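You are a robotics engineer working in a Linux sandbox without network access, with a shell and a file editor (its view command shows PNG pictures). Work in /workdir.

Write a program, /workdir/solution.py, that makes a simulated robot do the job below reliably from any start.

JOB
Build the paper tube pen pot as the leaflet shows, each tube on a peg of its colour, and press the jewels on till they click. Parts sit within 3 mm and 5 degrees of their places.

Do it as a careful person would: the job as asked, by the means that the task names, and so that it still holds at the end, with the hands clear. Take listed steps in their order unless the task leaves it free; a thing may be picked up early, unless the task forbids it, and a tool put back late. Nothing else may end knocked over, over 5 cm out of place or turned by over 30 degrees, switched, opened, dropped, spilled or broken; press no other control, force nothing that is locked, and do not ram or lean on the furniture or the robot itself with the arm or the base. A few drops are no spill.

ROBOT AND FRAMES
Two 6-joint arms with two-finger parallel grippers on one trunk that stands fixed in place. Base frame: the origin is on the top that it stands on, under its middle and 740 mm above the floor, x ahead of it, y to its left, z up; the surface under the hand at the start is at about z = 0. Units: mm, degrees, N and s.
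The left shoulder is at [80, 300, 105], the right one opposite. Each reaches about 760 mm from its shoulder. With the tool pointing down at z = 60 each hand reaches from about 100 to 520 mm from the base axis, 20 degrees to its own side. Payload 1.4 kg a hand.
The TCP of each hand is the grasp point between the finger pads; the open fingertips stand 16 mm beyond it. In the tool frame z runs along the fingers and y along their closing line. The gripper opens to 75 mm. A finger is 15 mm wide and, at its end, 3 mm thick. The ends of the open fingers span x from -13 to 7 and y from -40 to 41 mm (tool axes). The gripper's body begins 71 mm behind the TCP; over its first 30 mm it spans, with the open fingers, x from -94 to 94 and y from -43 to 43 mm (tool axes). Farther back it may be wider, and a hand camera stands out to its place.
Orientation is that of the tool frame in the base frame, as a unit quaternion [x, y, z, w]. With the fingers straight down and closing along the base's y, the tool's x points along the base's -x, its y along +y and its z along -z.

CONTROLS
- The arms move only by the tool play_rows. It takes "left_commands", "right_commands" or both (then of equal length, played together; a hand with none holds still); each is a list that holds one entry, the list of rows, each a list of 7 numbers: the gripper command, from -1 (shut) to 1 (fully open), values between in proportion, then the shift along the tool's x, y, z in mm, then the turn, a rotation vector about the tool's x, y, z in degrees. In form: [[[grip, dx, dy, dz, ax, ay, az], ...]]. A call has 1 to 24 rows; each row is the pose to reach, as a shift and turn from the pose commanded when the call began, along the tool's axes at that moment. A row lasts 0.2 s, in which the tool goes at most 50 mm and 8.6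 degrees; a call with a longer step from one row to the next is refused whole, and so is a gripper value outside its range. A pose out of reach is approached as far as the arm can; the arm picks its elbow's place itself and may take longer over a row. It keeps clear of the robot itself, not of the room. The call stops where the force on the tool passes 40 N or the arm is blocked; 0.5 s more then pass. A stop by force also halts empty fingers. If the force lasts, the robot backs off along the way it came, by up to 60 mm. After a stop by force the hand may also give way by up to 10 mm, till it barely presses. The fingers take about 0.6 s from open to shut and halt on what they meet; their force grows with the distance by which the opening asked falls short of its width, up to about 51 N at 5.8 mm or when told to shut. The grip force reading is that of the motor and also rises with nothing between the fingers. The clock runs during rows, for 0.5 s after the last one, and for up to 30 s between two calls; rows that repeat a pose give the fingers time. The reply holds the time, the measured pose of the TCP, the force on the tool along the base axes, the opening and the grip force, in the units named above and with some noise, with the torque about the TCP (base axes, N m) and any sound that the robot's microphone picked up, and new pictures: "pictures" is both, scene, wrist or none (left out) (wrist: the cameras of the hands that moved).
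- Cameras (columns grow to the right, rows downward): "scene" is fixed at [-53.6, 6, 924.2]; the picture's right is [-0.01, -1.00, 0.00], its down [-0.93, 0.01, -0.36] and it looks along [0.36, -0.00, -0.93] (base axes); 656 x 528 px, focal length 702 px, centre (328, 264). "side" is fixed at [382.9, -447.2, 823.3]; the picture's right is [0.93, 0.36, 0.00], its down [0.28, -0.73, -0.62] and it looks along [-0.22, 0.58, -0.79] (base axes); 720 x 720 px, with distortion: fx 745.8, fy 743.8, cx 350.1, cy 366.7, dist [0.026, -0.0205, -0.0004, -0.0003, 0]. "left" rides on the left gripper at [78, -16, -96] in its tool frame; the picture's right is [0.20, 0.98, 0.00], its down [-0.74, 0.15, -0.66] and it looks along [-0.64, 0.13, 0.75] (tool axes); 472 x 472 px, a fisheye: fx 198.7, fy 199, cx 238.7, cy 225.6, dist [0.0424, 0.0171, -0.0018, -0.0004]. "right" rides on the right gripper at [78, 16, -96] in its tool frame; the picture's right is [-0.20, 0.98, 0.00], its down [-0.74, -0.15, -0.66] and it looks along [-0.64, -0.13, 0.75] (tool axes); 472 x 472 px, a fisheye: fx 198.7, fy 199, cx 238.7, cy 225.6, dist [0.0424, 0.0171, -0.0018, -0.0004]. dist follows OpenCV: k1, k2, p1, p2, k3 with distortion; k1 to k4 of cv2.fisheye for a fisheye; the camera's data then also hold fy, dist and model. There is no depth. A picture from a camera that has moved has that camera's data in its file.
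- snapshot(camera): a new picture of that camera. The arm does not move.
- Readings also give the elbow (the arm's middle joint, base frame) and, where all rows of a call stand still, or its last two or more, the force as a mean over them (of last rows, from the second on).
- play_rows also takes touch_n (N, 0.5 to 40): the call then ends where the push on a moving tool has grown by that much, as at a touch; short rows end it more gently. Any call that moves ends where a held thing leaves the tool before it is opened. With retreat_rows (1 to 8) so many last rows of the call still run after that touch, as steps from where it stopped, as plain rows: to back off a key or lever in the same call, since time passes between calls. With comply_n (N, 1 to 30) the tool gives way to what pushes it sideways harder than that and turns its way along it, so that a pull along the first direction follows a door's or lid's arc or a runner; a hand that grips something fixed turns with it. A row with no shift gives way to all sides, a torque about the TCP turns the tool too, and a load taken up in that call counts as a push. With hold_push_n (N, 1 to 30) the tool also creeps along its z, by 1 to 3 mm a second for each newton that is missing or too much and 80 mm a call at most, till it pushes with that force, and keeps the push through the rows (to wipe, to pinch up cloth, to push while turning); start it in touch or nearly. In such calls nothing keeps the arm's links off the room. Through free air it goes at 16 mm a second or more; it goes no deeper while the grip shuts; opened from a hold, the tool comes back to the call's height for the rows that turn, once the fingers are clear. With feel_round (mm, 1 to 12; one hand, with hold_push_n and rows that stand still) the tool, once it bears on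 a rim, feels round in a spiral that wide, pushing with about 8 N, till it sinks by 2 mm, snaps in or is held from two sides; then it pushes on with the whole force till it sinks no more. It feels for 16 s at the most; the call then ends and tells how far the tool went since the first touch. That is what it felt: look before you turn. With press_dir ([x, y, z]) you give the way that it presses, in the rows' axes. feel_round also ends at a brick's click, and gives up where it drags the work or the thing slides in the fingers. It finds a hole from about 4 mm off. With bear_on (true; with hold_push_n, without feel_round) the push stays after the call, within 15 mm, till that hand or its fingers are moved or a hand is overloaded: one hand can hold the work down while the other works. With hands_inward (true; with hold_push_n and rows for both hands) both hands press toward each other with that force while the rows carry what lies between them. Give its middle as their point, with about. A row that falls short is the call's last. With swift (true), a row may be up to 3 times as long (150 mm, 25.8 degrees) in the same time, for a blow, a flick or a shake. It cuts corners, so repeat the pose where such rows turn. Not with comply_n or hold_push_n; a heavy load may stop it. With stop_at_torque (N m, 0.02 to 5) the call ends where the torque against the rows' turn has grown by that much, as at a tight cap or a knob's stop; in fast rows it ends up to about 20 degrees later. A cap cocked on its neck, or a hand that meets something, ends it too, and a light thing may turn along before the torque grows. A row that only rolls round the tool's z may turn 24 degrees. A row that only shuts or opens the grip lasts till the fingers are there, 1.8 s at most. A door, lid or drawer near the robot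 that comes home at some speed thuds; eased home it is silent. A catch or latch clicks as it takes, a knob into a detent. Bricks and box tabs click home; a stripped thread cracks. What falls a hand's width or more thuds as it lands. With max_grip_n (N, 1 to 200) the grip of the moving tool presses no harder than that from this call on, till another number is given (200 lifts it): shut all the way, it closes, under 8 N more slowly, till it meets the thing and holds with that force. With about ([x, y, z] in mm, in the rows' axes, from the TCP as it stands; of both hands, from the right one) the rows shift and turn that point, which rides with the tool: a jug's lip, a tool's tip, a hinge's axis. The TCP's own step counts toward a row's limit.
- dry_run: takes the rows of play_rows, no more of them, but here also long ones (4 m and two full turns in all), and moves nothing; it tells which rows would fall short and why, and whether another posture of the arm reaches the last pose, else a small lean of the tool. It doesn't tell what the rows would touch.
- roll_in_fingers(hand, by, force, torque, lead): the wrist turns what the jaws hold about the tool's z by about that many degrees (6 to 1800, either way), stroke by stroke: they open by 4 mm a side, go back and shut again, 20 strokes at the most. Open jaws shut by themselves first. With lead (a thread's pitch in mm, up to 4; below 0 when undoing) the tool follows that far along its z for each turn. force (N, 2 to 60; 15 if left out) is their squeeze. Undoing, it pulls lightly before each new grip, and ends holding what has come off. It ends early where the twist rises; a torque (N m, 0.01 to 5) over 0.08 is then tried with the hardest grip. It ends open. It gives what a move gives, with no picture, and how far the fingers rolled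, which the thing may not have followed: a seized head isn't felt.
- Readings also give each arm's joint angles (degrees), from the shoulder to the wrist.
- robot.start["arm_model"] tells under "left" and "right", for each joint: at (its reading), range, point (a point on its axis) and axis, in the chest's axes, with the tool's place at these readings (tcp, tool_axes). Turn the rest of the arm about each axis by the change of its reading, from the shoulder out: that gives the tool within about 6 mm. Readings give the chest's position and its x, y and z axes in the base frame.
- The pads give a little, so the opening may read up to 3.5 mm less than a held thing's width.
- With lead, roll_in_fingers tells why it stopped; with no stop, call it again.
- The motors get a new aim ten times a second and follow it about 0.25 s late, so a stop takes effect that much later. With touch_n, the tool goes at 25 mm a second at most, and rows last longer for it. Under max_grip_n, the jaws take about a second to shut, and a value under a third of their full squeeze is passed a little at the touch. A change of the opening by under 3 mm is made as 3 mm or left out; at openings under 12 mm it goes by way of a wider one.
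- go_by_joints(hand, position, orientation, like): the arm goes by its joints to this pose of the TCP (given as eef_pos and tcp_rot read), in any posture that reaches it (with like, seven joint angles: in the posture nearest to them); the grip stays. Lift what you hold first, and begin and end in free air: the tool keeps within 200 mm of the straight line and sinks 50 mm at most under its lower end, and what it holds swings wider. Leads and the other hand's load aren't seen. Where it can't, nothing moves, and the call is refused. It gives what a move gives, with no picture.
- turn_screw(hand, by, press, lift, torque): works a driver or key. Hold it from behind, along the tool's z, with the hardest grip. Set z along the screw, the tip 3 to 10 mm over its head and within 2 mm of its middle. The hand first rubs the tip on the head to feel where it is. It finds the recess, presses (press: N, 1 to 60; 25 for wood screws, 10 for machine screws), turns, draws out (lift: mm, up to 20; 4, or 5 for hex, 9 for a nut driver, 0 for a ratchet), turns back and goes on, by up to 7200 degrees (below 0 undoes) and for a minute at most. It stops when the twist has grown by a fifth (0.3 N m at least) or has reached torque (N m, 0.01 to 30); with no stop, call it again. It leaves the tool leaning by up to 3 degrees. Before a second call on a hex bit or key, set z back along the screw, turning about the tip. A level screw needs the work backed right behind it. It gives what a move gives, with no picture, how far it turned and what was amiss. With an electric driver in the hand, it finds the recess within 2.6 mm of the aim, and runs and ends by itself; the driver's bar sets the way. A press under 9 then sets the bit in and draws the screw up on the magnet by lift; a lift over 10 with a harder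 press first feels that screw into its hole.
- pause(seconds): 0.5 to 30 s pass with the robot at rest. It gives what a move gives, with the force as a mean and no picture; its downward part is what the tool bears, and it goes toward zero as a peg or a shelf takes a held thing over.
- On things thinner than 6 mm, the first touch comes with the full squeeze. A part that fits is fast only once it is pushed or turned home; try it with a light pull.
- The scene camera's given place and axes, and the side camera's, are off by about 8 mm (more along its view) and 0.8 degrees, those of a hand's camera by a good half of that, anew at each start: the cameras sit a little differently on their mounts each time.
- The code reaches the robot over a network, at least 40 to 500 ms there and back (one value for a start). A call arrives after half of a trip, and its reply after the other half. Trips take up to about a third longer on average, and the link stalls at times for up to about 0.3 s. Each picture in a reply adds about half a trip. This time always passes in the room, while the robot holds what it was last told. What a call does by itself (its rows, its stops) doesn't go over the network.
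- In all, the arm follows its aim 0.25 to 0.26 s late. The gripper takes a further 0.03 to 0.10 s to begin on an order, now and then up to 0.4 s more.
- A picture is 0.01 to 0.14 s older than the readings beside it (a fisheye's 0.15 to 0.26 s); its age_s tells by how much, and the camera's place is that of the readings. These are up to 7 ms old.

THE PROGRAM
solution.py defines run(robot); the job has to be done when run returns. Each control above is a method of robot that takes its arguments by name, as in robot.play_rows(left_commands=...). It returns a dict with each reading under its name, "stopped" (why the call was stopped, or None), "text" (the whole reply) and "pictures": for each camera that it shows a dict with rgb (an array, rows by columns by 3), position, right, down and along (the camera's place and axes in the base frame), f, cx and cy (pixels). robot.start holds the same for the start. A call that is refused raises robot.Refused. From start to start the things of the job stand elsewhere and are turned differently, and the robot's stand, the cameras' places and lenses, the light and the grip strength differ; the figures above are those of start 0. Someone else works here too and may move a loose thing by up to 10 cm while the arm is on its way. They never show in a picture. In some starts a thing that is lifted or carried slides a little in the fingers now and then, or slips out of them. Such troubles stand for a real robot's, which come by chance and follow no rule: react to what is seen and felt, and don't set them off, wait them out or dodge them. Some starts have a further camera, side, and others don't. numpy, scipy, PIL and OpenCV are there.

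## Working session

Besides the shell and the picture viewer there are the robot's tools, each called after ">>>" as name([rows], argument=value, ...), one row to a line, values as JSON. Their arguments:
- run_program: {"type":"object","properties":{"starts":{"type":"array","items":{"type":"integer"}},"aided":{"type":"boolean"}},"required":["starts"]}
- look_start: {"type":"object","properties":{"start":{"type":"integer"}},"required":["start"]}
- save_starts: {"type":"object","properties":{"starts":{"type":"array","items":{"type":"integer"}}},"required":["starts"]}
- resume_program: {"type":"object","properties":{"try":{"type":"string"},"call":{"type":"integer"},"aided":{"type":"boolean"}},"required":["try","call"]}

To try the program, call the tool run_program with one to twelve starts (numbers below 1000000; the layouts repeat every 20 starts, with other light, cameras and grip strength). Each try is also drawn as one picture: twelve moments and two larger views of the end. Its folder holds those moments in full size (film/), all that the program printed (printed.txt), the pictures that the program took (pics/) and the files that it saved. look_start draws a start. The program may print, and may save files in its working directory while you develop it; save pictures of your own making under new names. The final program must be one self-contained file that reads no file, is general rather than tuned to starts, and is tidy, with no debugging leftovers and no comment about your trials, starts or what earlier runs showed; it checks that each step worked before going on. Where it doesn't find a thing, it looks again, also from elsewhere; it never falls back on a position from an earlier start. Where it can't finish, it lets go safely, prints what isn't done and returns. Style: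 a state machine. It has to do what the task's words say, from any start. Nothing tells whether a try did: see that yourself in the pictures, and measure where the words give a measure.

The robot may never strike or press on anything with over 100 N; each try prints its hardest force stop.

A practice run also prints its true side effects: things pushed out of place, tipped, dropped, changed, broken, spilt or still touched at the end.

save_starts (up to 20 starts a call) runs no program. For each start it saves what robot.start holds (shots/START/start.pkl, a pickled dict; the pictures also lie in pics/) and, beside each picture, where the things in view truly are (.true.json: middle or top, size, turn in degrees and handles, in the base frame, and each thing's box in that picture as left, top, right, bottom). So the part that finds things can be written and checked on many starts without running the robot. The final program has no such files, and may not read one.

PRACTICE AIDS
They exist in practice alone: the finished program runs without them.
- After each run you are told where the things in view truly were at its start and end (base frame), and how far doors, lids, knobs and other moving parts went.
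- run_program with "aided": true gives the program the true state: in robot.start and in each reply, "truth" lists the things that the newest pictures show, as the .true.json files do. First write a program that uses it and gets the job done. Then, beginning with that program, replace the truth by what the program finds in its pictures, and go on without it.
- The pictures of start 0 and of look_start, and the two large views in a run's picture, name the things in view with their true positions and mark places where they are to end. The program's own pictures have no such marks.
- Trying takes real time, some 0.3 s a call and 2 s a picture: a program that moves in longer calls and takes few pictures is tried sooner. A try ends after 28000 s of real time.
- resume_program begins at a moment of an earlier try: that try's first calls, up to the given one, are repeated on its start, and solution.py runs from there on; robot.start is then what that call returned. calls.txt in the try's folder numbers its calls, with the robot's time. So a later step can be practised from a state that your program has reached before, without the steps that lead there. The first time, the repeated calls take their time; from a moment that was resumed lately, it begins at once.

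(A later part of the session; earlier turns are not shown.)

```bash
cd /workdir && cat p1_core.py p2_arm.py
```

```text
import copy

import cv2
import numpy as np
from scipy.optimize import least_squares
from scipy.spatial.transform import Rotation

# The kit, in mm, in the mat's frame: origin on the table under the pot's middle,
# u toward the leaflet, v to the left, z up.
MAT_Z = 8.0
MAT_U, MAT_V = (-80.0, 220.0), (-254.0, 254.0)
GRID_U, GRID_V, GRID = (-50.0, 200.0), (-215.0, 235.0), 50.0
BASE_HALF, BASE_Z = 60.0, 22.0
PEARLS, PEARL_Z = 57.4, 23.0
PEG_RING, PEG_Z, SLOT_Z = 41.0, 58.0, 52.0
TUBE_R, TUBE_BORE, TUBE_LEN = 9.8, 7.6, 90.0
RIM_R, RIM_HOLE, RIM_HIGH, RIM_COLLAR = 50.7, 27.0, 18.0, 8.0
STUD_RING, STUD_R, STUD_HIGH = 40.0, 2.8, 5.0
CARD_HALF, CARD_THICK, CARD_LEN = 25.0, 3.0, 120.0
JEWEL_R, JEWEL_COLLAR, JEWEL_TABLE, JEWEL_HIGH = 8.8, 9.0, 4.5, 16.0
LEAFLET_U, LEAFLET_SLOPE = 238.0, 61.0
WALL_U, ELBOW_ROOM, ELBOW_BEND = 420.0, 520.0, 32.0
STIFFNESS = np.array([240.0, 330.0, 330.0, 45.0, 37.0, 17.0])  # N m per radian, joint by joint

COLOURS = ("gold", "black", "purple")
UP = np.array([0.0, 0.0, 1.0])
DOWN = np.diag([-1.0, 1.0, -1.0])

# A finger's sections along the tool's z: (z, x of its flared edge, thickness).
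FINGER = np.array([[-54, -92, 27], [-42, -75, 20], [-29, -54, 13], [-13, -32, 6.5], [-4, -21.5, 5], [16, -4.5, 2.5]])
FINGER_FRONT = 7.2
FINGERTIP = np.array([1.0, 0.0, 16.0])
PADS = np.array([[1, 0, 0, 0], [0, 1, 0, 0], [0, 0, 1, 9], [0, 0, 0, 1.0]])
# Outline of the open fingers as the left hand's camera sees it (tool axes).
FINGER_OUTLINE = np.array([
    [[7.5, -50.9, -29.7], [7.4, -44.1, -13.1], [6.7, -39.6, 14.5],
     [5.5, -37.5, 16.0], [-3.4, -37.1, 16.0], [-21.3, -37.2, -3.9]],
    [[-18.5, 37.6, 1.3], [-5.0, 37.6, 16.2], [5.4, 37.5, 16.0],
     [6.8, 39.4, 14.6], [7.8, 43.2, -13.0], [7.8, 49.5, -28.2]]])


class Trouble(Exception):
    """A step did not work."""


# ---------------------------------------------------------------- geometry

def turn(vector):
    return Rotation.from_rotvec(np.asarray(vector, float), degrees=True).as_matrix()


def turn_of(matrix):
    return Rotation.from_matrix(matrix).as_rotvec(degrees=True)


def pose(place=(0, 0, 0), axes=np.eye(3)):
    """A 4 x 4 pose, or a stack of them."""
    out = np.zeros(np.broadcast_shapes(np.shape(place)[:-1], np.shape(axes)[:-2]) + (4, 4))
    out[..., :3, :3], out[..., :3, 3], out[..., 3, 3] = axes, place, 1
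    return out


def inverse(t):
    return np.linalg.inv(t)


def apply(t, points):
    place = t[:3, 3] if t.ndim == 2 else t[..., None, :3, 3]
    return np.asarray(points, float) @ np.swapaxes(t[..., :3, :3], -1, -2) + place


def shifted(t, by):
    return pose(t[..., :3, 3] + by, t[..., :3, :3])


def nudged(t, by):
    """Shift by[:3] and turn by[3:] about the pose's own origin, along the outer axes."""
    return pose(t[:3, 3] + by[..., :3], turn(by[..., 3:]) @ t[:3, :3])


def gap(a, b):
    """The nudge that takes pose a to pose b."""
    return np.r_[b[:3, 3] - a[:3, 3], turn_of(b[:3, :3] @ a[:3, :3].T)]


def tool_axes(heading, pitch):
    """Fingers down and leaning by pitch toward heading, closing level."""
    return turn(np.multiply.outer(heading, UP)) @ turn(np.multiply.outer(pitch, [0, -1, 0])) @ DOWN


def spun(angles):
    """Poses turned about z by these angles."""
    return pose(axes=turn(np.multiply.outer(angles, UP)))


def grid(*axes):
    return np.stack(np.meshgrid(*axes, indexing="ij"), -1).reshape(-1, len(axes)).astype(float)


def nudges(**steps):
    """All combinations of the listed shifts (x, y, z) and turns (rx, ry, rz)."""
    return grid(*(steps.get(k, [0]) for k in ("x", "y", "z", "rx", "ry", "rz")))


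def span(most, step):
    return np.arange(-most, most + step / 2, step)


def length(v):
    return np.linalg.norm(v, axis=-1)


def unit(v):
    return v / (np.linalg.norm(v, axis=-1, keepdims=True) + 1e-12)


def circle(radius, z=0.0, count=24, start=0.0):
    a = np.radians(start) + np.arange(count) * 2 * np.pi / count
    return np.stack([radius * np.cos(a), radius * np.sin(a), np.full(count, z)], -1)


def wrap(angle, period=360.0):
    return (angle + period / 2) % period - period / 2


# ---------------------------------------------------------------- cameras

def sample(image, pixels):
    pixels = np.asarray(pixels, np.float32)
    flat = pixels.reshape(-1, 2)
    padded = np.vstack([flat, np.zeros((1000 - len(flat) % 1000, 2), np.float32)])
    out = cv2.remap(image, padded.reshape(-1, 1000, 2), None, cv2.INTER_LINEAR)
    out = out.reshape((-1,) + image.shape[2:])[:len(flat)]
    return out.reshape(pixels.shape[:-1] + image.shape[2:])


class View:
    """A picture with its lens and the camera's pose."""

    def __init__(self, picture):
        self.rgb = picture["rgb"].astype(np.float32)
        self.smooth = cv2.GaussianBlur(self.rgb, (0, 0), 0.6)
        self.logs = np.log(self.smooth + 12)
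        axes = np.array([picture["right"], picture["down"], picture["along"]], float).T
        self.pose = pose(picture["position"], Rotation.from_matrix(axes).as_matrix())
        self.focal = np.array([picture["f"], picture.get("fy", picture["f"])])
        self.centre = np.array([picture["cx"], picture["cy"]])
        self.dist = np.r_[picture.get("dist", []), np.zeros(5)][:5]
        self.fisheye = picture.get("model") == "fisheye"
        self.tool, self.opening, self.sure = None, 0.0, True

    def at(self, new_pose):
        other = copy.copy(self)
        other.pose = new_pose
        return other

    @property
    def eye(self):
        return self.pose[:3, 3]

    def _bend(self, x, y):
        k, r2 = self.dist, x * x + y * y
        return (1 + r2 * (k[0] + r2 * (k[1] + r2 * k[4])),
                2 * k[2] * x * y + k[3] * (r2 + 2 * x * x),
                k[2] * (r2 + 2 * y * y) + 2 * k[3] * x * y)

    def _stretch(self, angle):
        k, a2 = self.dist, np.minimum(angle * angle, 2.5)
        return 1 + a2 * (k[0] + a2 * (k[1] + a2 * (k[2] + a2 * k[3])))

    def project(self, points):
        v = (np.asarray(points, float) - self.eye) @ self.pose[:3, :3]
        if self.fisheye:
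            r = np.hypot(v[..., 0], v[..., 1]) + 1e-9
            angle = np.arctan2(r, v[..., 2])
            flat = v[..., :2] * (angle * self._stretch(angle) / r)[..., None]
        else:
            x, y = v[..., 0] / v[..., 2], v[..., 1] / v[..., 2]
            gain, dx, dy = self._bend(x, y)
            flat = np.stack([x * gain + dx, y * gain + dy], -1)
        return flat * self.focal + self.centre

    def own_rays(self, pixels):
        flat = (np.asarray(pixels, float) - self.centre) / self.focal
        if self.fisheye:
            angle = r = np.hypot(flat[..., 0], flat[..., 1]) + 1e-9
            for _ in range(8):
                angle = r / self._stretch(angle)
            return np.concatenate([flat * (np.sin(angle) / r)[..., None], np.cos(angle)[..., None]], -1)
        x, y = flat[..., 0], flat[..., 1]
        for _ in range(6):
            gain, dx, dy = self._bend(x, y)
            x, y = (flat[..., 0] - dx) / gain, (flat[..., 1] - dy) / gain
        return unit(np.stack([x, y, np.ones_like(x)], -1))

    def on_level(self, pixels, z):
        rays = self.own_rays(pixels) @ self.pose[:3, :3].T
        return self.eye + rays * ((z - self.eye[2]) / np.minimum(rays[..., 2], -1e-3))[..., None]

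    def shows(self, pixels):
        size = np.array(self.rgb.shape[1::-1])
        inside = ((pixels > 2) & (pixels < size - 3)).all(-1)
        if self.fisheye:
            inside &= np.linalg.norm(pixels - self.centre, axis=-1) < 0.49 * size[0]
        return inside

    def colours(self, points):
        return sample(self.rgb, self.project(points))

    def hand_mask(self):
        """The pixels that the camera's own hand covers."""
        mask = np.zeros(self.rgb.shape[:2], np.uint8)
        if self.tool is not None:
            half = self.opening / 2
            shapes = [[[x, s * (half + y), z] for z, back, thick in pair for x in (back, FINGER_FRONT) for y in (0, thick)]
                      for pair in zip(FINGER[:-1], FINGER[1:]) for s in (1, -1)]
            for corners in shapes + [grid([-94, 8], np.linspace(-66, 66, 5), [-54, -75, -135])]:
                pixels = self.project(apply(self.tool, corners)).astype(np.int32)
                cv2.fillConvexPoly(mask, cv2.convexHull(pixels), 255)
        return cv2.dilate(mask, np.ones((5, 5), np.uint8))


# ---------------------------------------------------------------- where a camera is, by the mat's grid

def is_mat_blue(c):
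    r, g, b = c[..., 0], c[..., 1], c[..., 2]
    return (b > 1.25 * r + 4) & (g > 1.1 * r) & (b > 1.1 * g) & (g - r > 0.25 * (b - r))


def on_open_mat(p, margin=0.0):
    u, v = p[..., 0], p[..., 1]
    return ((u > MAT_U[0] + margin) & (u < MAT_U[1] - margin) & (np.abs(v) < MAT_V[1] - margin)
            & (np.maximum(np.abs(u), np.abs(v)) > BASE_HALF - 3))


def floor_at(p):
    """The height of the mat or the table under these points."""
    u, v = p[..., 0], p[..., 1]
    return MAT_Z * ((u > MAT_U[0]) & (u < MAT_U[1]) & (np.abs(v) < MAT_V[1]))


class GridMarks:
    """The thin light lines on blue in one picture, as rays in the camera's axes."""

    def __init__(self, view):
        smooth = cv2.GaussianBlur(view.rgb, (0, 0), 0.8)
        light = np.log(cv2.GaussianBlur(view.rgb @ np.float32([0.6, 0.4, 0]), (0, 0), 1.0) + 12)
        d1, d2 = np.float32([[-0.5, 0, 0.5]]), np.float32([[1, -2, 1]])
        gx, gy, xx, yy = (cv2.filter2D(light, -1, k) for k in (d1, d1.T, d2, d2.T))
        xy = cv2.filter2D(gx, -1, d1.T)
        bend = (xx + yy) / 2 - np.hypot((xx - yy) / 2, xy)
        at = np.nonzero(bend < -0.02)
        angle = 0.5 * np.arctan2(-2 * xy[at], (yy - xx)[at])
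        normal = np.stack([np.cos(angle), np.sin(angle)], -1)
        step = -((gx[at] * normal[:, 0] + gy[at] * normal[:, 1]) / bend[at])[:, None] * normal
        pixels = np.stack(at[::-1], -1) + step
        a, b, mid = (sample(smooth, pixels + s * normal) for s in (2.7, -2.7, 0))
        good = ((np.abs(step).max(1) < 0.55) & is_mat_blue(a) & is_mat_blue(b)
                & (mid[:, 0] > np.maximum(a[:, 0], b[:, 0]) + 3)
                & (np.abs(np.log((a[:, 2] + 5) / (b[:, 2] + 5))) < 0.2))
        pixels, normal = pixels[good], normal[good]
        self.count = len(pixels)
        self.rays = np.array([view.own_rays(pixels + s) for s in (0, 0.5 * normal, normal[:, ::-1] * [0.5, -0.5])])
        blue = cv2.erode(is_mat_blue(smooth).astype(np.uint8), np.ones((3, 3), np.uint8))
        self.blue = view.own_rays(np.argwhere(blue[::6, ::6])[:, ::-1] * 6.0)

    @staticmethod
    def hits(places, axes, rays):
        v = rays @ np.swapaxes(axes, 1, 2)
        return v * ((MAT_Z - places[:, 2:3]) / np.minimum(v[..., 2], -0.01))[..., None]

    def settle(self, places, axes, scales, count=None):
        """Pull several guesses of the camera's pose onto the grid; rate each."""
        rays = self.rays[:, np.linspace(0, self.count - 1, min(count or self.count, self.count)).astype(int)]
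        prior = np.diag([15.0 ** -2] * 3 + [5.0 ** -2] * 3)
        x = np.zeros((len(places), 6))
        for scale in scales:
            p, r = places + x[:, :3], turn(x[:, 3:]) @ axes
            v, across, along = (self.hits(p, r, k) for k in rays)
            across, along, spot = 2 * (across - v), 2 * (along - v), p[:, None] + v
            runs_u = np.abs(along[..., 0]) > np.abs(along[..., 1])
            value, step_a, step_b, reach = (np.where(runs_u, k[..., 1], k[..., 0]) for k in (spot, across, along, v))
            first, last = (np.where(runs_u, GRID_V[i], GRID_U[i]) for i in (0, 1))
            line = np.clip(first + np.round((value - first) / GRID) * GRID, first, last)
            per_pixel = np.hypot(step_a, step_b) + 1e-6
            miss = (value - line) / per_pixel
            slope = np.stack([~runs_u, runs_u, -reach / v[..., 2]], -1)
            jac = np.concatenate([slope, np.radians(np.cross(v, slope))], -1) / per_pixel[..., None]
            usable = on_open_mat(spot, 13) & (np.abs(step_b) < 0.45 * np.hypot(along[..., 0], along[..., 1]))
            weighted = np.swapaxes(jac * (4 * usable / (1 + (miss / scale) ** 2) ** 2)[..., None], 1, 2)
            info = weighted @ jac + prior
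            x = x - np.linalg.solve(info, weighted @ miss[..., None] + (x @ prior)[..., None])[..., 0]
        p, r = places + x[:, :3], turn(x[:, 3:]) @ axes
        return p, r, (usable & (np.abs(miss) < 0.8)).mean(1), info

    def blue_share(self, places, axes):
        return on_open_mat(places[:, None] + self.hits(places, axes, self.blue), -4).mean(1)

    def best(self, places, axes, handicap=None, least=0.55):
        """(pose, covariance) of the guess that fits best, or None."""
        if self.count < 80:
            return None
        p, r, share, _ = self.settle(places, axes, (6, 6, 4, 3, 2, 1.2, 0.8), 250)
        k = np.argmax(share + self.blue_share(p, r) - (handicap(p, r) if handicap else 0))
        p, r, share, info = self.settle(p[k:k + 1], r[k:k + 1], (1.5, 1, 0.7, 0.6, 0.6))
        if share[0] < least or share[0] * self.count < 70:
            return None
        return pose(p[0], r[0]), np.linalg.inv(info[0])


def find_mat(view):
    """The mat's pose in the base frame and the fixed camera's pose over the mat; None if it isn't seen."""
    marks = GridMarks(view)
    if marks.count < 150:
        return None
    spots = view.eye + marks.hits(view.eye[None], view.pose[None, :3, :3], marks.rays[0])[0]
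    turns = turn(np.arange(0, 360, 0.5)[:, None] * UP)
    waves = np.array([np.exp(2j * np.pi * (spots @ r)[:, :2] / GRID).sum(0) for r in turns])
    guesses = []
    for k in np.abs(waves[:180]).sum(1).argmax() + np.arange(0, 720, 180):
        zero = np.angle(waves[k]) * GRID / (2 * np.pi) - [GRID_U[0], GRID_V[0]]
        cells = np.round((np.median(spots @ turns[k], 0)[:2] - zero) / GRID) + grid(span(5, 1), span(5, 1))
        guesses += [pose(turns[k] @ [u, v, 0], turns[k]) for u, v in zero + GRID * cells]
    eyes = np.array([inverse(g) @ view.pose for g in guesses])
    eyes = eyes[np.argsort(-marks.blue_share(eyes[:, :3, 3], eyes[:, :3, :3]))[:12]]
    found = marks.best(eyes[:, :3, 3], eyes[:, :3, :3], least=0.4)
    if found is None:
        return None
    mat = view.pose @ inverse(found[0])
    level = turn([0, 0, np.degrees(np.arctan2(mat[1, 0], mat[0, 0]))])
    return pose((view.eye - level @ found[0][:3, 3]) * [1, 1, 0], level), found[0]


def locate(view, pivot, wide):
    """The camera's true pose near view.pose, which is mostly wrong by a turn about pivot."""
    angles = np.array([-6, -3, 0, 3, 6.0]) if wide else np.array([-1.5, 0, 1.5])
    turns = turn(grid(angles, angles, angles))
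    places, axes = pivot + turns @ (view.eye - pivot), turns @ view.pose[:3, :3]
    own_pivot = apply(inverse(view.pose), pivot)
    marks = GridMarks(view)

    def handicap(p, r):
        return (np.linalg.norm(p + r @ own_pivot - pivot, axis=1) / (250.0 if wide else 60.0)) ** 2

    found = marks.best(places, axes, handicap)
    if found is not None and wide:
        steps = np.array([[u, v, 0] for u in (0, -GRID, GRID) for v in (0, -GRID, GRID)])
        found = marks.best(found[0][:3, 3] + steps, np.tile(found[0][:3, :3], (9, 1, 1)), handicap)
    return found


def fit_mount(view, mirror):
    """The hand camera's true pose on the tool, from the open fingers' outline in view."""
    spots, runs = [], []
    for finger in FINGER_OUTLINE * [1, mirror, 1]:
        for a, b in zip(finger[:-1], finger[1:]):
            count = int(np.clip(np.linalg.norm(b - a) / 1.5, 3, 10))
            spots.append(a + (np.arange(count)[:, None] + 0.5) / count * (b - a))
            runs.append(np.tile(unit(b - a), (count, 1)))
    spots, runs = np.vstack(spots), np.vstack(runs)
    normal = mirror * unit(view.project(spots + 0.1 * runs) - view.project(spots))[:, ::-1] * [1, -1]
    light = cv2.GaussianBlur(view.rgb.max(2), (0, 0), 0.6)
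    logs = np.log(light + 10)
    wide = np.arange(-12, 12.1, 1.0)
    tries = grid(wide, wide, np.arange(-15, 15.1, 3)) @ view.pose[:3, :3].T
    pixels = view.project(spots[None] - tries[:, None])
    rating = np.clip(sample(logs, pixels + 1.5 * normal) - sample(logs, pixels - 1.5 * normal), -0.3, 0.5).mean(1)
    x = np.r_[tries[np.argmax(rating)], 0, 0, 0]
    steps = np.arange(-2.5, 2.51, 0.25)
    for _ in range(3):
        pixels = view.at(nudged(view.pose, x)).project(spots)
        profile = sample(light, pixels[:, None] + steps[:, None] * normal[:, None])
        rise = np.maximum(np.diff(profile, axis=1), 0) ** 2
        edge = pixels + ((rise * (steps[1:] - 0.125)).sum(1) / (rise.sum(1) + 1e-6))[:, None] * normal
        weight = np.clip((profile[:, -1] - profile[:, 0]) / 25, 0, 1)

        def misses(y):
            off = ((view.at(nudged(view.pose, y)).project(spots) - edge) * normal).sum(1)
            return np.r_[weight * off / 0.3, y[:3] / 20, y[3:] / 0.2]

        x = least_squares(misses, x, loss="cauchy").x
    return nudged(view.pose, x), rating.max()


# ---------------------------------------------------------------- arms

class Chain:
    """An arm's links, from the robot's arm model, in the base frame."""

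    def __init__(self, model, chest):
        used = [i for i, (low, high) in enumerate(model["range"]) if high > low]
        self.range = np.array(model["range"], float)[used]
        self.range[2, 0] = max(self.range[2, 0], ELBOW_BEND)
        self.at = np.array(model["at"], float)[used]
        self.points = np.array(model["point"], float)[used] + chest
        self.axes = unit(np.array(model["axis"], float)[used])
        self.tool = pose(np.array(model["tcp"]) + chest,
                         Rotation.from_matrix(np.array(model["tool_axes"]).T).as_matrix())
        self.square = np.array([0, 0, 90, 90, 90, 0.0])
        tool, p, a = self.forward(self.square)
        self.foot = p[0]
        self.signs = np.sign([a[0, 2], a[1, 1], a[2, 1], a[3, 1], a[4, 0], a[5, 2]])
        wrist = np.array([p[5, 0], p[5, 1], p[4, 2]])
        self.wrist = apply(inverse(tool), wrist)
        self.shoulder, self.upper, self.fore, self.neck = (
            complex(d[0], d[2]) for d in (p[1] - p[0], p[2] - p[1], p[3] - p[2], wrist - p[3]))

    def forward(self, joints):
        """Tool pose, and a point and the axis of each joint."""
        t, points, axes = np.eye(4), [], []
        for point, axis, angle in zip(self.points, self.axes, joints - self.at):
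            points.append(apply(t, point))
            axes.append(t[:3, :3] @ axis)
            r = cv2.Rodrigues(axis * np.radians(angle))[0]
            t = t @ pose(point - r @ point, r)
        return t @ self.tool, np.array(points), np.array(axes)

    def solve(self, tools):
        """For tool poses: the joint angles (the elbow straight if too far), and the points that the arm's links run through."""
        wrist = tools[:, :3, 3] + tools[:, :3, :3] @ self.wrist
        d = wrist - self.foot
        swing = np.arctan2(d[:, 1], d[:, 0])
        own = turn(np.degrees(-swing)[:, None] * UP) @ tools[:, :3, :3] @ DOWN
        pitch = np.arctan2(own[:, 0, 2], own[:, 2, 2])
        lean = -np.arcsin(np.clip(own[:, 1, 2], -1, 1))
        roll = np.arctan2(own[:, 1, 0], own[:, 1, 1])
        end = np.hypot(d[:, 0], d[:, 1]) + 1j * d[:, 2] - self.neck * np.exp(-1j * pitch)
        span = end - self.shoulder
        cosine = (abs(span) ** 2 + abs(self.upper) ** 2 - abs(self.fore) ** 2) / (2 * abs(span) * abs(self.upper))
        upper = abs(self.upper) * np.exp(1j * (np.angle(span) + np.arccos(np.clip(cosine, -1, 1))))
        first, second = -np.angle(upper / self.upper), -np.angle((span - upper) / self.fore)
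        turns = np.stack([swing, first, second - first, pitch - second, lean, roll], -1)
        joints = self.square + self.signs * np.degrees(turns)
        centre = np.hypot(d[:, 0], d[:, 1]) + 1j * d[:, 2]
        flat = np.stack([0 * end - 40j, 0 * end + self.shoulder, self.shoulder + upper, end, centre,
                         centre + 60 * np.exp(-1j * pitch)], 1)
        return joints, self.foot + np.stack([flat.real * np.cos(swing)[:, None], flat.real * np.sin(swing)[:, None],
                                             flat.imag], -1)

    def give(self, tool):
        """How far the soft joints' aim has to lie beyond this pose for each newton that the tool presses down."""
        _, points, axes = self.forward(self.solve(tool[None])[0][0])
        levers = np.cross(axes, tool[:3, 3] - points)
        angles = -levers[:, 2] / 1000 / STIFFNESS
        return np.r_[angles @ levers, np.degrees(angles @ axes)]

    def room(self, joints):
        """Degrees to the nearest joint limit."""
        return np.minimum(joints - self.range[:, 0], self.range[:, 1] - joints).min(-1)


class Drift:
    """How the tool's true pose departs from the read one, learnt from the hand's pictures."""

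    SPREAD = np.r_[[1.5] * 6, [0.4] * 3, [2.0] * 3, [2.0] * 3, [10.0] * 3, [0.8] * 3]
    LOCAL = np.diag([0.8 ** 2] * 3 + [0.15 ** 2] * 3)
    PLAY = np.diag([0.5 ** 2] * 3 + [0.1 ** 2] * 3)
    GUESS = np.diag([1.5 ** 2] * 3 + [0.4 ** 2] * 3)

    def __init__(self, chain):
        self.chain, self.seen, self.weights = chain, [], None

    def _terms(self, read):
        joints = self.chain.solve(read[None])[0][0]
        _, points, axes = self.chain.forward(joints)
        place, r, eye, none = read[:3, 3], read[:3, :3], np.eye(3), np.zeros((3, 3))
        by_joint = np.hstack([np.radians(np.cross(axes, place - points)), axes])
        sag = by_joint[1:4] * np.linalg.norm((place - points[1:4])[:, :2], axis=1)[:, None] / 200
        columns = np.vstack([by_joint, sag, np.hstack([r.T, none]), np.hstack([none, r.T]), np.hstack([eye, none]),
                             np.hstack([np.radians(np.cross(eye, place - [280, 0, 0])), eye])])
        return columns.T * self.SPREAD, joints

    def _link(self, terms, joints):
        near = np.exp(-(((joints[:, None] - self.joints[None]) / 18.0) ** 2).sum(-1) / 2)
        return terms @ self.terms.T + np.kron(near, self.LOCAL)

    def learn(self, read, true, doubt):
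        self.seen = self.seen[-39:] + [(*self._terms(read), gap(read, true), doubt + self.PLAY)]
        self.terms = np.vstack([s[0] for s in self.seen])
        self.joints = np.array([s[1] for s in self.seen])
        link = self._link(self.terms, self.joints)
        for i, s in enumerate(self.seen):
            link[6 * i:6 * i + 6, 6 * i:6 * i + 6] += s[3]
        self.weights = np.linalg.solve(link, np.concatenate([s[2] for s in self.seen]))

    def error(self, read):
        if self.weights is None:
            return np.zeros(6)
        terms, joints = self._terms(read)
        return self._link(terms, joints[None]) @ self.weights

    def true_of(self, read):
        return nudged(read, self.error(read))

    def read_of(self, true):
        read = true
        for _ in range(3):
            read = nudged(true, -self.error(read))
        return read


class Arm:
    """One arm, moved by true tool poses in the mat's frame."""

    def __init__(self, robot, name, mat):
        self.robot, self.name, self.mat = robot, name, mat
        self.side = 1 if name == "left" else -1
        self.chain = Chain(robot.start["arm_model"][name], np.array(robot.start["chest position"]))
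        self.drift = Drift(self.chain)
        self.foot = apply(inverse(mat), self.chain.foot)
        self.ahead = -np.degrees(np.arctan2(mat[1, 0], mat[0, 0]))
        self.reply, self.unseen, self.clicked = robot.start, None, False
        self.grip = 1.0
        self.given_mount = self.mount = inverse(self.read) @ View(robot.start["pictures"][name]).pose
        self.tool = inverse(mat) @ self.read

    def reading(self, what):
        return self.reply[f"{self.name}_{what}"]

    @property
    def read(self):
        return pose(self.reading("eef_pos"), Rotation.from_quat(self.reading("tcp_rot")).as_matrix())

    @property
    def opening(self):
        return self.reading("opening")

    def posture(self, tools):
        """For true tool poses: degrees to the nearest joint limit, the roll, and the links' points."""
        joints, links = self.chain.solve(self.mat @ tools)
        read, true = self.chain.solve(np.array([self.read, self.mat @ self.tool]))[0]
        joints += np.clip(read - true, -7, 7)
        return self.chain.room(joints), joints[:, 5], apply(inverse(self.mat), links)

    def play(self, goals, opening=None, speed=35.0, rest=1, look=True, slack=9.0, **options):
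        """Run through goals (poses as read); returns why it ended early, if it did."""
        if opening is not None:
            self.grip = float(np.clip(opening / 37.5 - 1, -1, 1))
        stations, last = [], self.read
        for goal in goals:
            d = gap(last, goal)
            count = int(max(1, np.ceil(length(d[:3]) / speed), np.ceil(length(d[3:]) / 7)))
            stations += [nudged(last, d * k / count) for k in range(1, count + 1)]
            last = goal
        stations += [last] * rest
        why, command = None, self.read
        while stations and not why:
            now, stations = stations[:24], stations[24:]
            steps = inverse(command) @ np.array(now)
            rows = [[self.grip, *map(float, t[:3, 3]), *map(float, turn_of(t[:3, :3]))] for t in steps]
            self.reply = self.robot.play_rows(**{f"{self.name}_commands": [rows]}, **options,
                                              pictures="wrist" if look and not stations else "none")
            self.unseen = self.reply.get("pictures", {}).get(self.name)
            command, why = now[-1], self.reply["stopped"]
            self.clicked |= any(sound in str(self.reply.get("heard")) for sound in ("snap", "click"))
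            if not why and length(gap(command, self.read)[:3]) > slack:
                why = "the arm fell short"
        self.tool = inverse(self.mat) @ self.drift.true_of(self.read)
        return why

    def go(self, tools, **options):
        """Move through true poses, beginning from where the tool is now known to be."""
        odd = gap(self.drift.read_of(self.mat @ self.tool), self.read)
        fades = [np.exp(-length(t[:3, 3] - self.tool[:3, 3]) / 60) for t in tools]
        return self.play([nudged(self.drift.read_of(self.mat @ t), odd * k) for t, k in zip(tools, fades)], **options)

    def picture(self):
        """The picture that came with the last move, or a new one."""
        picture, self.unseen = self.unseen, None
        return View(picture or self.robot.snapshot(camera=self.name)["pictures"][self.name])

    def calibrate(self, views):
        """Find the camera's place on the tool in pictures of the open fingers."""
        mean = views[0].at(self.given_mount)
        mean.rgb = np.mean([v.rgb for v in views], 0)
        mount, rating = fit_mount(mean, self.side)
        if rating > 0.25:
            self.mount = mount
        return rating > 0.25

    def see(self, view=None):
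        """A picture of the hand's camera, posed by the mat's grid, which also corrects self.tool."""
        view = view or self.picture()
        read = view.pose @ inverse(self.given_mount)
        tool = guess = inverse(self.mat) @ self.drift.true_of(read)
        view = view.at(guess @ self.mount)
        trained = len(self.drift.seen) > 2
        found = locate(view, guess[:3, 3], wide=not trained)
        if found is not None:
            tool = found[0] @ inverse(self.mount)
            lever = np.eye(6)
            lever[:3, 3:] = np.radians(np.cross(np.eye(3), tool[:3, 3] - found[0][:3, 3])).T
            carry = np.kron(np.eye(2), self.mat[:3, :3]) @ lever
            doubt = 2 * carry @ found[1] @ carry.T
            if trained and length(gap(guess, tool)[:3]) > 15:
                tool, found = guess, None
            else:
                self.drift.learn(read, self.mat @ tool, doubt)
                trust = np.linalg.solve(2 * lever @ found[1] @ lever.T + Drift.GUESS, gap(guess, tool))
                tool = nudged(guess, Drift.GUESS @ trust) if trained else tool
        self.tool = tool
        view = view.at(tool @ self.mount)
        view.tool, view.opening, view.sure = tool, self.opening, found is not None
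        return view
```

```bash
cd /workdir && cat p3_parts.py p4_space.py
```

```text
# ---------------------------------------------------------------- parts (own frame: origin under the middle, z up)

def hoop(radius, z, count, facing=None, eye=None):
    """Points and directions along a level circle; facing +1 or -1 keeps the half toward or away from the eye."""
    points = circle(radius, z, count)
    both = np.stack([points, np.cross(UP, points) / radius], 1)
    return both if facing is None else both[facing * points[:, :2] @ unit(eye[:2]) > 0.15 * radius]


def stretch(a, b, count):
    a, b = np.asarray(a, float), np.asarray(b, float)
    return np.stack([a + (np.arange(count)[:, None] + 0.5) / count * (b - a), np.tile(unit(b - a), (count, 1))], 1)


def flanks(radius, low, high, count, eye):
    """The two sides of an upright cylinder's outline."""
    far = length(eye[:2])
    if far < 1.3 * radius:
        return np.zeros((0, 2, 3))
    angles = np.arctan2(eye[1], eye[0]) + np.array([1, -1]) * np.arccos(radius / far)
    feet = radius * np.stack([np.cos(angles), np.sin(angles), 0 * angles], -1)
    return np.vstack([stretch(p + low * UP, p + high * UP, count) for p in feet])


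def with_radius(points, radius):
    return np.c_[points, np.full(len(points), radius)]


def post(a, b, radius, top):
    return [*a[:2], *b[:2], radius, top]


def grips(pitches, spot, depth, heading=0.0):
    """Tool poses at these pitches, the pads centred on spot and their lowest corner depth below it."""
    pitches = np.asarray(pitches, float)
    tip = np.stack([0.5 * depth * (np.tan(np.radians(pitches)) - np.tan(np.radians(41 - pitches))), 0 * pitches,
                    5.5 * np.sin(np.radians(pitches)) - depth], -1)
    axes = tool_axes(0 * pitches, pitches)
    return pose(spot) @ spun(heading) @ pose(tip - axes @ FINGERTIP, axes)


class Part:
    """A piece of the kit, and how it is handled.

    grips: tool poses that hold it; pitch: the best of their pitches, and the departure from it that costs 1;
    turns: angles about its axis that change nothing; width: between the pads; opening, squeeze: of the fingers;
    lift, drop: heights of the straight way up from its stand and down to its place;
    free: which shifts and turns a hand's picture tells where it stands;
    play, slides: how it may stir and how it may slide in the fingers; regrip: whether a slide calls for a new grip;
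    misfits: how it may miss its place.
    """

    ridge, regrip, pitch = False, False, (20.0, 25.0)
    free, play = np.array([1, 1, 0, 0, 0, 0]), np.array([0.7, 0.5, 0.7, 0.6, 1, 0.5])
    slides = nudges(x=span(9, 1.5), z=np.arange(-4.5, 13, 1.5), ry=span(24, 1.5))
    misfits = nudges(z=np.arange(-2, 30.0))

    def __init__(self, place, colour=None):
        self.pose, self.colour, self.placed = place, colour, False

    @property
    def spot(self):
        return self.pose[:3, 3]

    @property
    def tilt(self):
        return np.degrees(np.arccos(np.clip(self.pose[2, 2], -1, 1)))

    def posts(self):
        return [post(p, p, r, p[2] + r) for p, r in zip(apply(self.pose, self.balls[:, :3]), self.balls[:, 3])]


class Base(Part):
    name, ridge, free = "base", True, np.array([1, 1, 0, 0, 0, 1])

    def outline(self, eye):
        corners = circle(PEARLS * 2 ** 0.5, PEARL_Z - MAT_Z, 4, 45)
        return np.vstack([stretch(a, b, 47) for a, b in zip(corners, np.roll(corners, 1, 0))])

    def pegs(self):
        return apply(self.pose, circle(PEG_RING, BASE_Z - MAT_Z, 12, 15))

    def posts(self):
        corners = apply(self.pose, circle(30 * 2 ** 0.5, 0, 4, 45))
        stops = apply(self.pose @ spun(np.arange(0, 360, 90.0)), [[63.5, -14, 0], [63.5, 14, 0]])
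        return ([post(a, b, 31, BASE_Z) for a, b in zip(corners, np.roll(corners, 1, 0))]
                + [post(a, b, 5.5, BASE_Z - 3) for a, b in stops]
                + [post(p, p, 7, PEG_Z) for p in self.pegs()]
                + [post(*apply(self.pose, [[0, -20, 0], [0, 20, 0]]), 7, SLOT_Z)])


class Tube(Part):
    name, width, opening, squeeze, high = "tube", 2 * TUBE_R, 36.0, 12.0, TUBE_LEN
    grips = grips([14, 22, 30, 38, 46, 6], [0, 0, TUBE_LEN - 8], 8.5)
    turns, lift, drop = np.arange(0, 360, 15.0), (0, 20, 55, 102), (20, 45, 100)
    balls = np.vstack([with_radius(grid([0], [0], np.linspace(TUBE_R, TUBE_LEN - TUBE_R, 9)), TUBE_R),
                       with_radius(circle(TUBE_R - 2, 2, 8), 2)])

    def outline(self, eye):
        top = [hoop(TUBE_R, TUBE_LEN, 24), hoop(TUBE_BORE, TUBE_LEN, 20)] if eye[2] > TUBE_LEN else [
            hoop(TUBE_R, TUBE_LEN, 40, 1, eye)]
        foot = [hoop(TUBE_R, 0, 40, 1, eye)] if eye[2] > 0 else [hoop(TUBE_R, 0, 24), hoop(TUBE_BORE, 0, 20)]
        return np.vstack(top + foot + [flanks(TUBE_R, 2, TUBE_LEN - 2, 24, eye)])

    def posts(self):
        a, b = apply(self.pose, [[0, 0, 0], [0, 0, TUBE_LEN]])
        return [post(a, b, TUBE_R, max(a[2], b[2]) + TUBE_R * np.sin(np.radians(self.tilt)))]


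class Rim(Part):
    name, width, opening, squeeze, high = "rim", 26.5, 44.0, 40.0, RIM_HIGH + STUD_HIGH
    grips = np.vstack([spun(a) @ grips([14, 22, 30, 38, 6], [39.5, 0, RIM_HIGH], 14.0, h)
                       for a in (0.0, 30.0, 60.0) for h in (90.0, -90.0)])
    turns, lift, drop = np.arange(0, 360, 90.0), (0, 14, 40, 80, 128), (0, 15, 36)
    free, play = np.array([1, 1, 0.5, 0, 0, 0]), np.array([1, 0.5, 1, 3, 3, 3])
    slides = nudges(x=span(6, 2), z=span(6, 2), rx=span(20, 2.5), ry=span(15, 3))
    misfits = nudges(x=span(6, 2), y=span(6, 2), z=np.arange(0, 9, 2), rx=span(4, 4), ry=span(4, 4))
    balls = np.vstack([with_radius(circle(RIM_R - 3, RIM_HIGH - 4, 36), 6), with_radius(circle(29, 3, 24), 3)])

    def outline(self, eye):
        return np.vstack([hoop(RIM_R, RIM_HIGH, 72), hoop(RIM_HOLE, RIM_HIGH, 60)])

    def studs(self):
        return apply(self.pose, circle(STUD_RING, RIM_HIGH, 4, 45))

    def posts(self):
        ring = apply(self.pose, circle(40, RIM_HIGH, 16))
        return [post(a, b, 12.5, max(a[2], b[2])) for a, b in zip(ring, np.roll(ring, 1, 0))]


class Divider(Part):
    name, width, opening, squeeze, high = "divider", CARD_THICK, 22.0, 40.0, CARD_LEN
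    grips = grips([22, 30, 38, 46, 54, 14], [0, 0, CARD_LEN - 9], 9.0, 90.0)
    turns, lift, drop = np.array([0, 180.0]), (0, 25, 55), (0, 30, 70, 110)
    regrip, free = True, np.array([1, 0, 0, 0, 0, 1])
    misfits = nudges(y=span(6, 1.5), z=np.arange(-1, 33.0), rx=span(3, 1.5))
    balls = with_radius(grid([0], np.linspace(-22, 22, 6), np.linspace(3, CARD_LEN - 3, 12)), 3)

    def outline(self, eye):
        front, y, top = np.sign(eye[0]) * CARD_THICK / 2, CARD_HALF, CARD_LEN
        sides = [stretch([x, s * y, 4], [x, s * y, top - 4], 30)
                 for s in (1, -1) for x in [-front if s * eye[1] > y else front]]
        return np.vstack(sides + [stretch([x, 4 - y, z], [x, y - 4, z], 16) for x, z in ((-front, top), (front, 0))])

    def posts(self):
        if self.tilt > 20:
            return super().posts()
        ends = apply(self.pose, grid([0], [-CARD_HALF + 1, CARD_HALF - 1], [CARD_LEN]))
        return [post(*ends, 2, ends[:, 2].max())]


class Jewel(Part):
    """leaning, narrow: the grips and the opening that get it out of a tight place."""

    name, width, opening, squeeze, high = "jewel", 2 * JEWEL_R, 29.0, 45.0, JEWEL_HIGH
    leaning = np.vstack([pose([0, -a / 10, 7 + abs(a) / 5], turn([a, 0, 0])) @ grips([14, 22, 30, 38, 46], [0, 0, 0], 5.0)
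                         for a in (0, 7, -7, 12, -12)])
    narrow = 25.5
    grips = grips([14, 22, 30, 38, 6], [0, 0, 7], 5.0)
    turns, lift, drop = np.arange(0, 360, 15.0), (0, 14, 40, 80, 130), (0, 14, 30)
    regrip, pitch, misfits = True, (13.0, 9.0), nudges(z=span(2, 1))
    balls = np.vstack([[0, 0, 8, 8.5], with_radius(circle(JEWEL_R - 3, 3, 8), 3)])

    def outline(self, eye):
        return np.vstack([hoop(JEWEL_R, 0, 36, 1, eye), flanks(JEWEL_R, 0, JEWEL_COLLAR, 4, eye),
                          hoop(JEWEL_R - 0.7, JEWEL_COLLAR, 30, 1, eye), hoop(JEWEL_TABLE, JEWEL_HIGH, 20, -1, eye)])

    def posts(self):
        middle = apply(self.pose, [0, 0, 8])
        return [post(middle, middle, JEWEL_R + 0.5, middle[2] + 8)]


# ---------------------------------------------------------------- free space

def finger_at(z):
    return np.interp(z, FINGER[:, 0], FINGER[:, 1]), np.interp(z, FINGER[:, 0], FINGER[:, 2])


def hand_balls(opening, camera):
    """The hand as balls (x, y, z, radius) in the tool's frame: finely, and in a few big ones."""
    fine = []
    for z in (16, 11, 6, 1, -4, -10, -16, -23, -30, -38, -46, -54, -64):
        back, thick = finger_at(z)
        xs = np.linspace(back, FINGER_FRONT, int((FINGER_FRONT - back) / (5.0 if z > -12 else 9.0)) + 2)
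        faces = [s * (opening / 2 + t) for s in (1, -1) for t in (0, thick)]
        fine.append(grid(xs, faces, [z], [np.clip(-z / 12, 0, 3)]))
    fine.append(grid(np.linspace(-85, -1, 8), np.linspace(-34, 34, 7), [-75], [10]))
    wide = max(43.0, opening / 2 + 28) - 14
    big = np.array([[-43, 0, -100, 42], [-43, 0, -135, 40], [*camera + [5, 0, -3], 25]]
                   + [[*k * camera + (1 - k) * np.array([-12, 0, -125]), 12] for k in (0.2, 0.4, 0.6, 0.8)])
    coarse = [grid([-78, -8], [-wide, 0, wide], [-62], [22]), grid([-6], [-opening / 2, opening / 2], [0], [18])]
    return np.vstack(fine + [big]), np.vstack(coarse + [big])


def link_balls(links):
    """An arm as balls, from its links' points: foot and upper arm (8), then forearm and wrist."""
    foot, shoulder, elbow, end, wrist, knuckle = np.moveaxis(links, -2, 0)
    balls = [(foot, 46)] + [(shoulder + k * (elbow - shoulder), r)
                            for k, r in zip(np.linspace(0, 1, 7), (46, 40, 38, 38, 38, 46, 52))]
    balls += [(elbow + k * (end - elbow), 48) for k in np.linspace(0.2, 1, 5)] + [(wrist, 45), (knuckle, 42)]
    return np.stack([np.concatenate([p, np.full(p.shape[:-1] + (1,), r)], -1) for p, r in balls], -2)


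def carried(tools, balls):
    places = apply(tools, balls[:, :3])
    return np.concatenate([places, np.broadcast_to(balls[:, 3:], places.shape[:-1] + (1,))], -1)


def between(a, b):
    """The least gap between two sets of balls, for each of a stack of them."""
    a, b = a[..., :, None, :], b[..., None, :, :]
    return (length(a[..., :3] - b[..., :3]) - a[..., 3] - b[..., 3]).min((-1, -2))


def post_gaps(points, posts):
    """The distance to the nearest post. A post stands on a stretch: (u, v, u, v, radius, top)."""
    points = points.astype(np.float32)
    out = np.full(points.shape[:-1], 99.0, np.float32)
    for u0, v0, u1, v1, radius, top in np.float32(posts):
        near = ((points[..., 2] < top + 70) & (np.abs(points[..., 0] - (u0 + u1) / 2) < abs(u1 - u0) / 2 + radius + 70)
                & (np.abs(points[..., 1] - (v0 + v1) / 2) < abs(v1 - v0) / 2 + radius + 70))
        u, v, z = (points[near] - np.float32([u0, v0, top])).T
        k = np.clip((u * (u1 - u0) + v * (v1 - v0)) / ((u1 - u0) ** 2 + (v1 - v0) ** 2 + 1e-6), 0, 1)
        aside = np.hypot(u - k * (u1 - u0), v - k * (v1 - v0)) - radius
        out[near] = np.minimum(out[near], np.hypot(np.maximum(aside, 0), np.maximum(z, 0))
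                               + np.minimum(np.maximum(aside, z), 0))
    return out


class Space:
    """What one arm has to keep clear of, with what it holds."""

    def __init__(self, arm, other, posts, opening, load=None):
        self.arm, self.posts = arm, posts
        self.fine, self.coarse = hand_balls(opening, arm.mount[:3, 3])
        self.load = np.zeros((0, 4)) if load is None else load
        self.trunk = inverse(arm.mat)[:2, 3]
        self.sideways = max(ELBOW_ROOM, abs(arm.foot[1]) + 95)
        self.other = np.vstack([link_balls(other.posture(other.tool[None])[2][0]),
                                carried(other.tool, hand_balls(other.opening, other.mount[:3, 3])[1])])

    def clearance(self, tools):
        """The least gap in mm for each tool pose, less a margin to the robot itself; and the joints' room."""
        room, _, links = self.arm.posture(tools)
        out = np.full(len(tools), -99.0)
        fit = room > -10
        if fit.any():
            tools, links = tools[fit], link_balls(links[fit])
            hand = carried(tools, np.vstack([self.coarse, self.load[::3]]))
            balls = np.concatenate([carried(tools, np.vstack([self.fine, self.load])), links[:, 4:]], 1)
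            slope = np.radians(LEAFLET_SLOPE)
            leaflet = (LEAFLET_U - balls[..., 0]) * np.sin(slope) + balls[..., 2] * np.cos(slope)
            things = np.minimum.reduce([post_gaps(balls[..., :3], self.posts), leaflet, WALL_U - balls[..., 0],
                                        balls[..., 2] - MAT_Z + 3, self.sideways - np.abs(balls[..., 1])])
            whole = np.concatenate([hand, links[:, 3:]], 1)
            trunk = post_gaps(whole[..., :3], [[*self.trunk, *self.trunk, r, top] for r, top in ((52, 115), (24, 900))])
            body = np.minimum.reduce([between(hand, links[:, :8]), between(whole, self.other) - 12,
                                      (trunk - whole[..., 3]).min(1) - 6])
            out[fit] = np.minimum((things - balls[..., 3]).min(1), body - 6)
        return out, room

    def cost(self, tools, margin):
        """How ill each pose suits the arm and its camera; infinite if it is out of reach or nearer than margin."""
        gaps, room = self.clearance(tools)
        roll = self.arm.posture(tools)[1]
        eyes = tools @ self.arm.mount
        rays = unit(grid(np.linspace(-1.2, 1.2, 7), [-1.6, -1.0, -0.6, -0.3], [1]))
        floor = eyes[:, None, :3, 3] + GridMarks.hits(eyes[:, :3, 3], eyes[:, :3, :3], rays)
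        blind = np.maximum(0.4 - on_open_mat(floor, 10).mean(1), 0)
        cost = (np.clip(1 - (gaps - margin) / 10, 0, 1) ** 2 * 3 + np.clip(1 - room / 12, 0, 1) ** 2 * 3
                + (roll / 90) ** 2 + 8 * blind)
        return np.where((gaps >= margin) & (room > 2.5), cost, np.inf)

    def _polar(self, tool):
        d = tool[:3, 3] - self.arm.foot * [1, 1, 0]
        swing = self.arm.ahead + wrap(np.degrees(np.arctan2(d[1], d[0])) - self.arm.ahead)
        own = Rotation.from_matrix(turn(-swing * UP) @ tool[:3, :3] @ DOWN)
        return np.r_[swing, np.hypot(d[0], d[1]), d[2], own.as_euler("ZYX", degrees=True)]

    def tools_at(self, polar):
        """Tool poses from (swing, reach, height, heading off the swing, minus pitch, lean)."""
        swing = spun(polar[:, 0])
        own = pose(polar[:, [1, 1, 2]] * [1, 0, 1], Rotation.from_euler("ZYX", polar[:, 3:], degrees=True).as_matrix() @ DOWN)
        return shifted(swing @ own, self.arm.foot * [1, 1, 0])

    def _leg(self, a, b, step):
        size = np.abs(b - a) * [np.radians(max(a[1], b[1])), 1, 1, 2.2, 2.2, 2.2]
        count = int(max(length(size[:3]), length(size[3:])) / step) + 1
        return self.tools_at(a + np.arange(1, count + 1)[:, None] / count * (b - a))

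    def route(self, goal, margin=8.0):
        """Tool poses that lead clear of everything from where the tool is to goal."""
        start, end = self._polar(self.arm.tool), self._polar(goal)
        gaps, rooms = self.clearance(np.array([self.arm.tool, goal]))
        if rooms[1] < 0:
            raise Trouble("that place is out of reach")
        tight, cramped = np.minimum(gaps - 1, margin), min(rooms.min() - 0.5, 2)
        ways = [[start, end]]
        for rise, pitch in grid([0, 15, 30, 50, 75, 105], [0, 12, 24]):
            top = max(start[2], end[2]) + rise
            ways.append([start] + [np.r_[c[:2], top, c[3], c[4] - pitch, c[5]] for c in (start, end)] + [end])
        chance = np.random.default_rng(0)
        for spread in np.linspace(0.4, 1.6, 300):
            jolts = chance.normal(size=(3, 6)) * [8, 35, 35, 20, 10, 0] * spread + [0, 0, 25, 0, -8, 0]
            ways.append([start, start + jolts[0] * 0.6, (start + end) / 2 + jolts[1], end + jolts[2] * 0.6, end])
        for way in ways:
            for i, (a, b) in enumerate(zip(way[:-1], way[1:])):
                tools = self._leg(a, b, 9.0)
                need = np.full(len(tools), margin)
                for k, leg in ((0, 0), (1, len(way) - 2)):
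                    if i == leg:
                        off = length(tools[:, :3, 3] - (self.arm.tool, goal)[k][:3, 3])
                        need = np.minimum(need, tight[k] + 0.4 * np.maximum(off - 30, 0))
                gaps, rooms = self.clearance(tools)
                if (gaps < need).any() or rooms.min() < cramped:
                    break
            else:
                legs = [self._leg(a, b, 30.0) for a, b in zip(way[:-1], way[1:]) if np.abs(a - b).max() > 0.1]
                return [t for leg in legs for t in (*leg, leg[-1])]
        raise Trouble("there is no free way")
```

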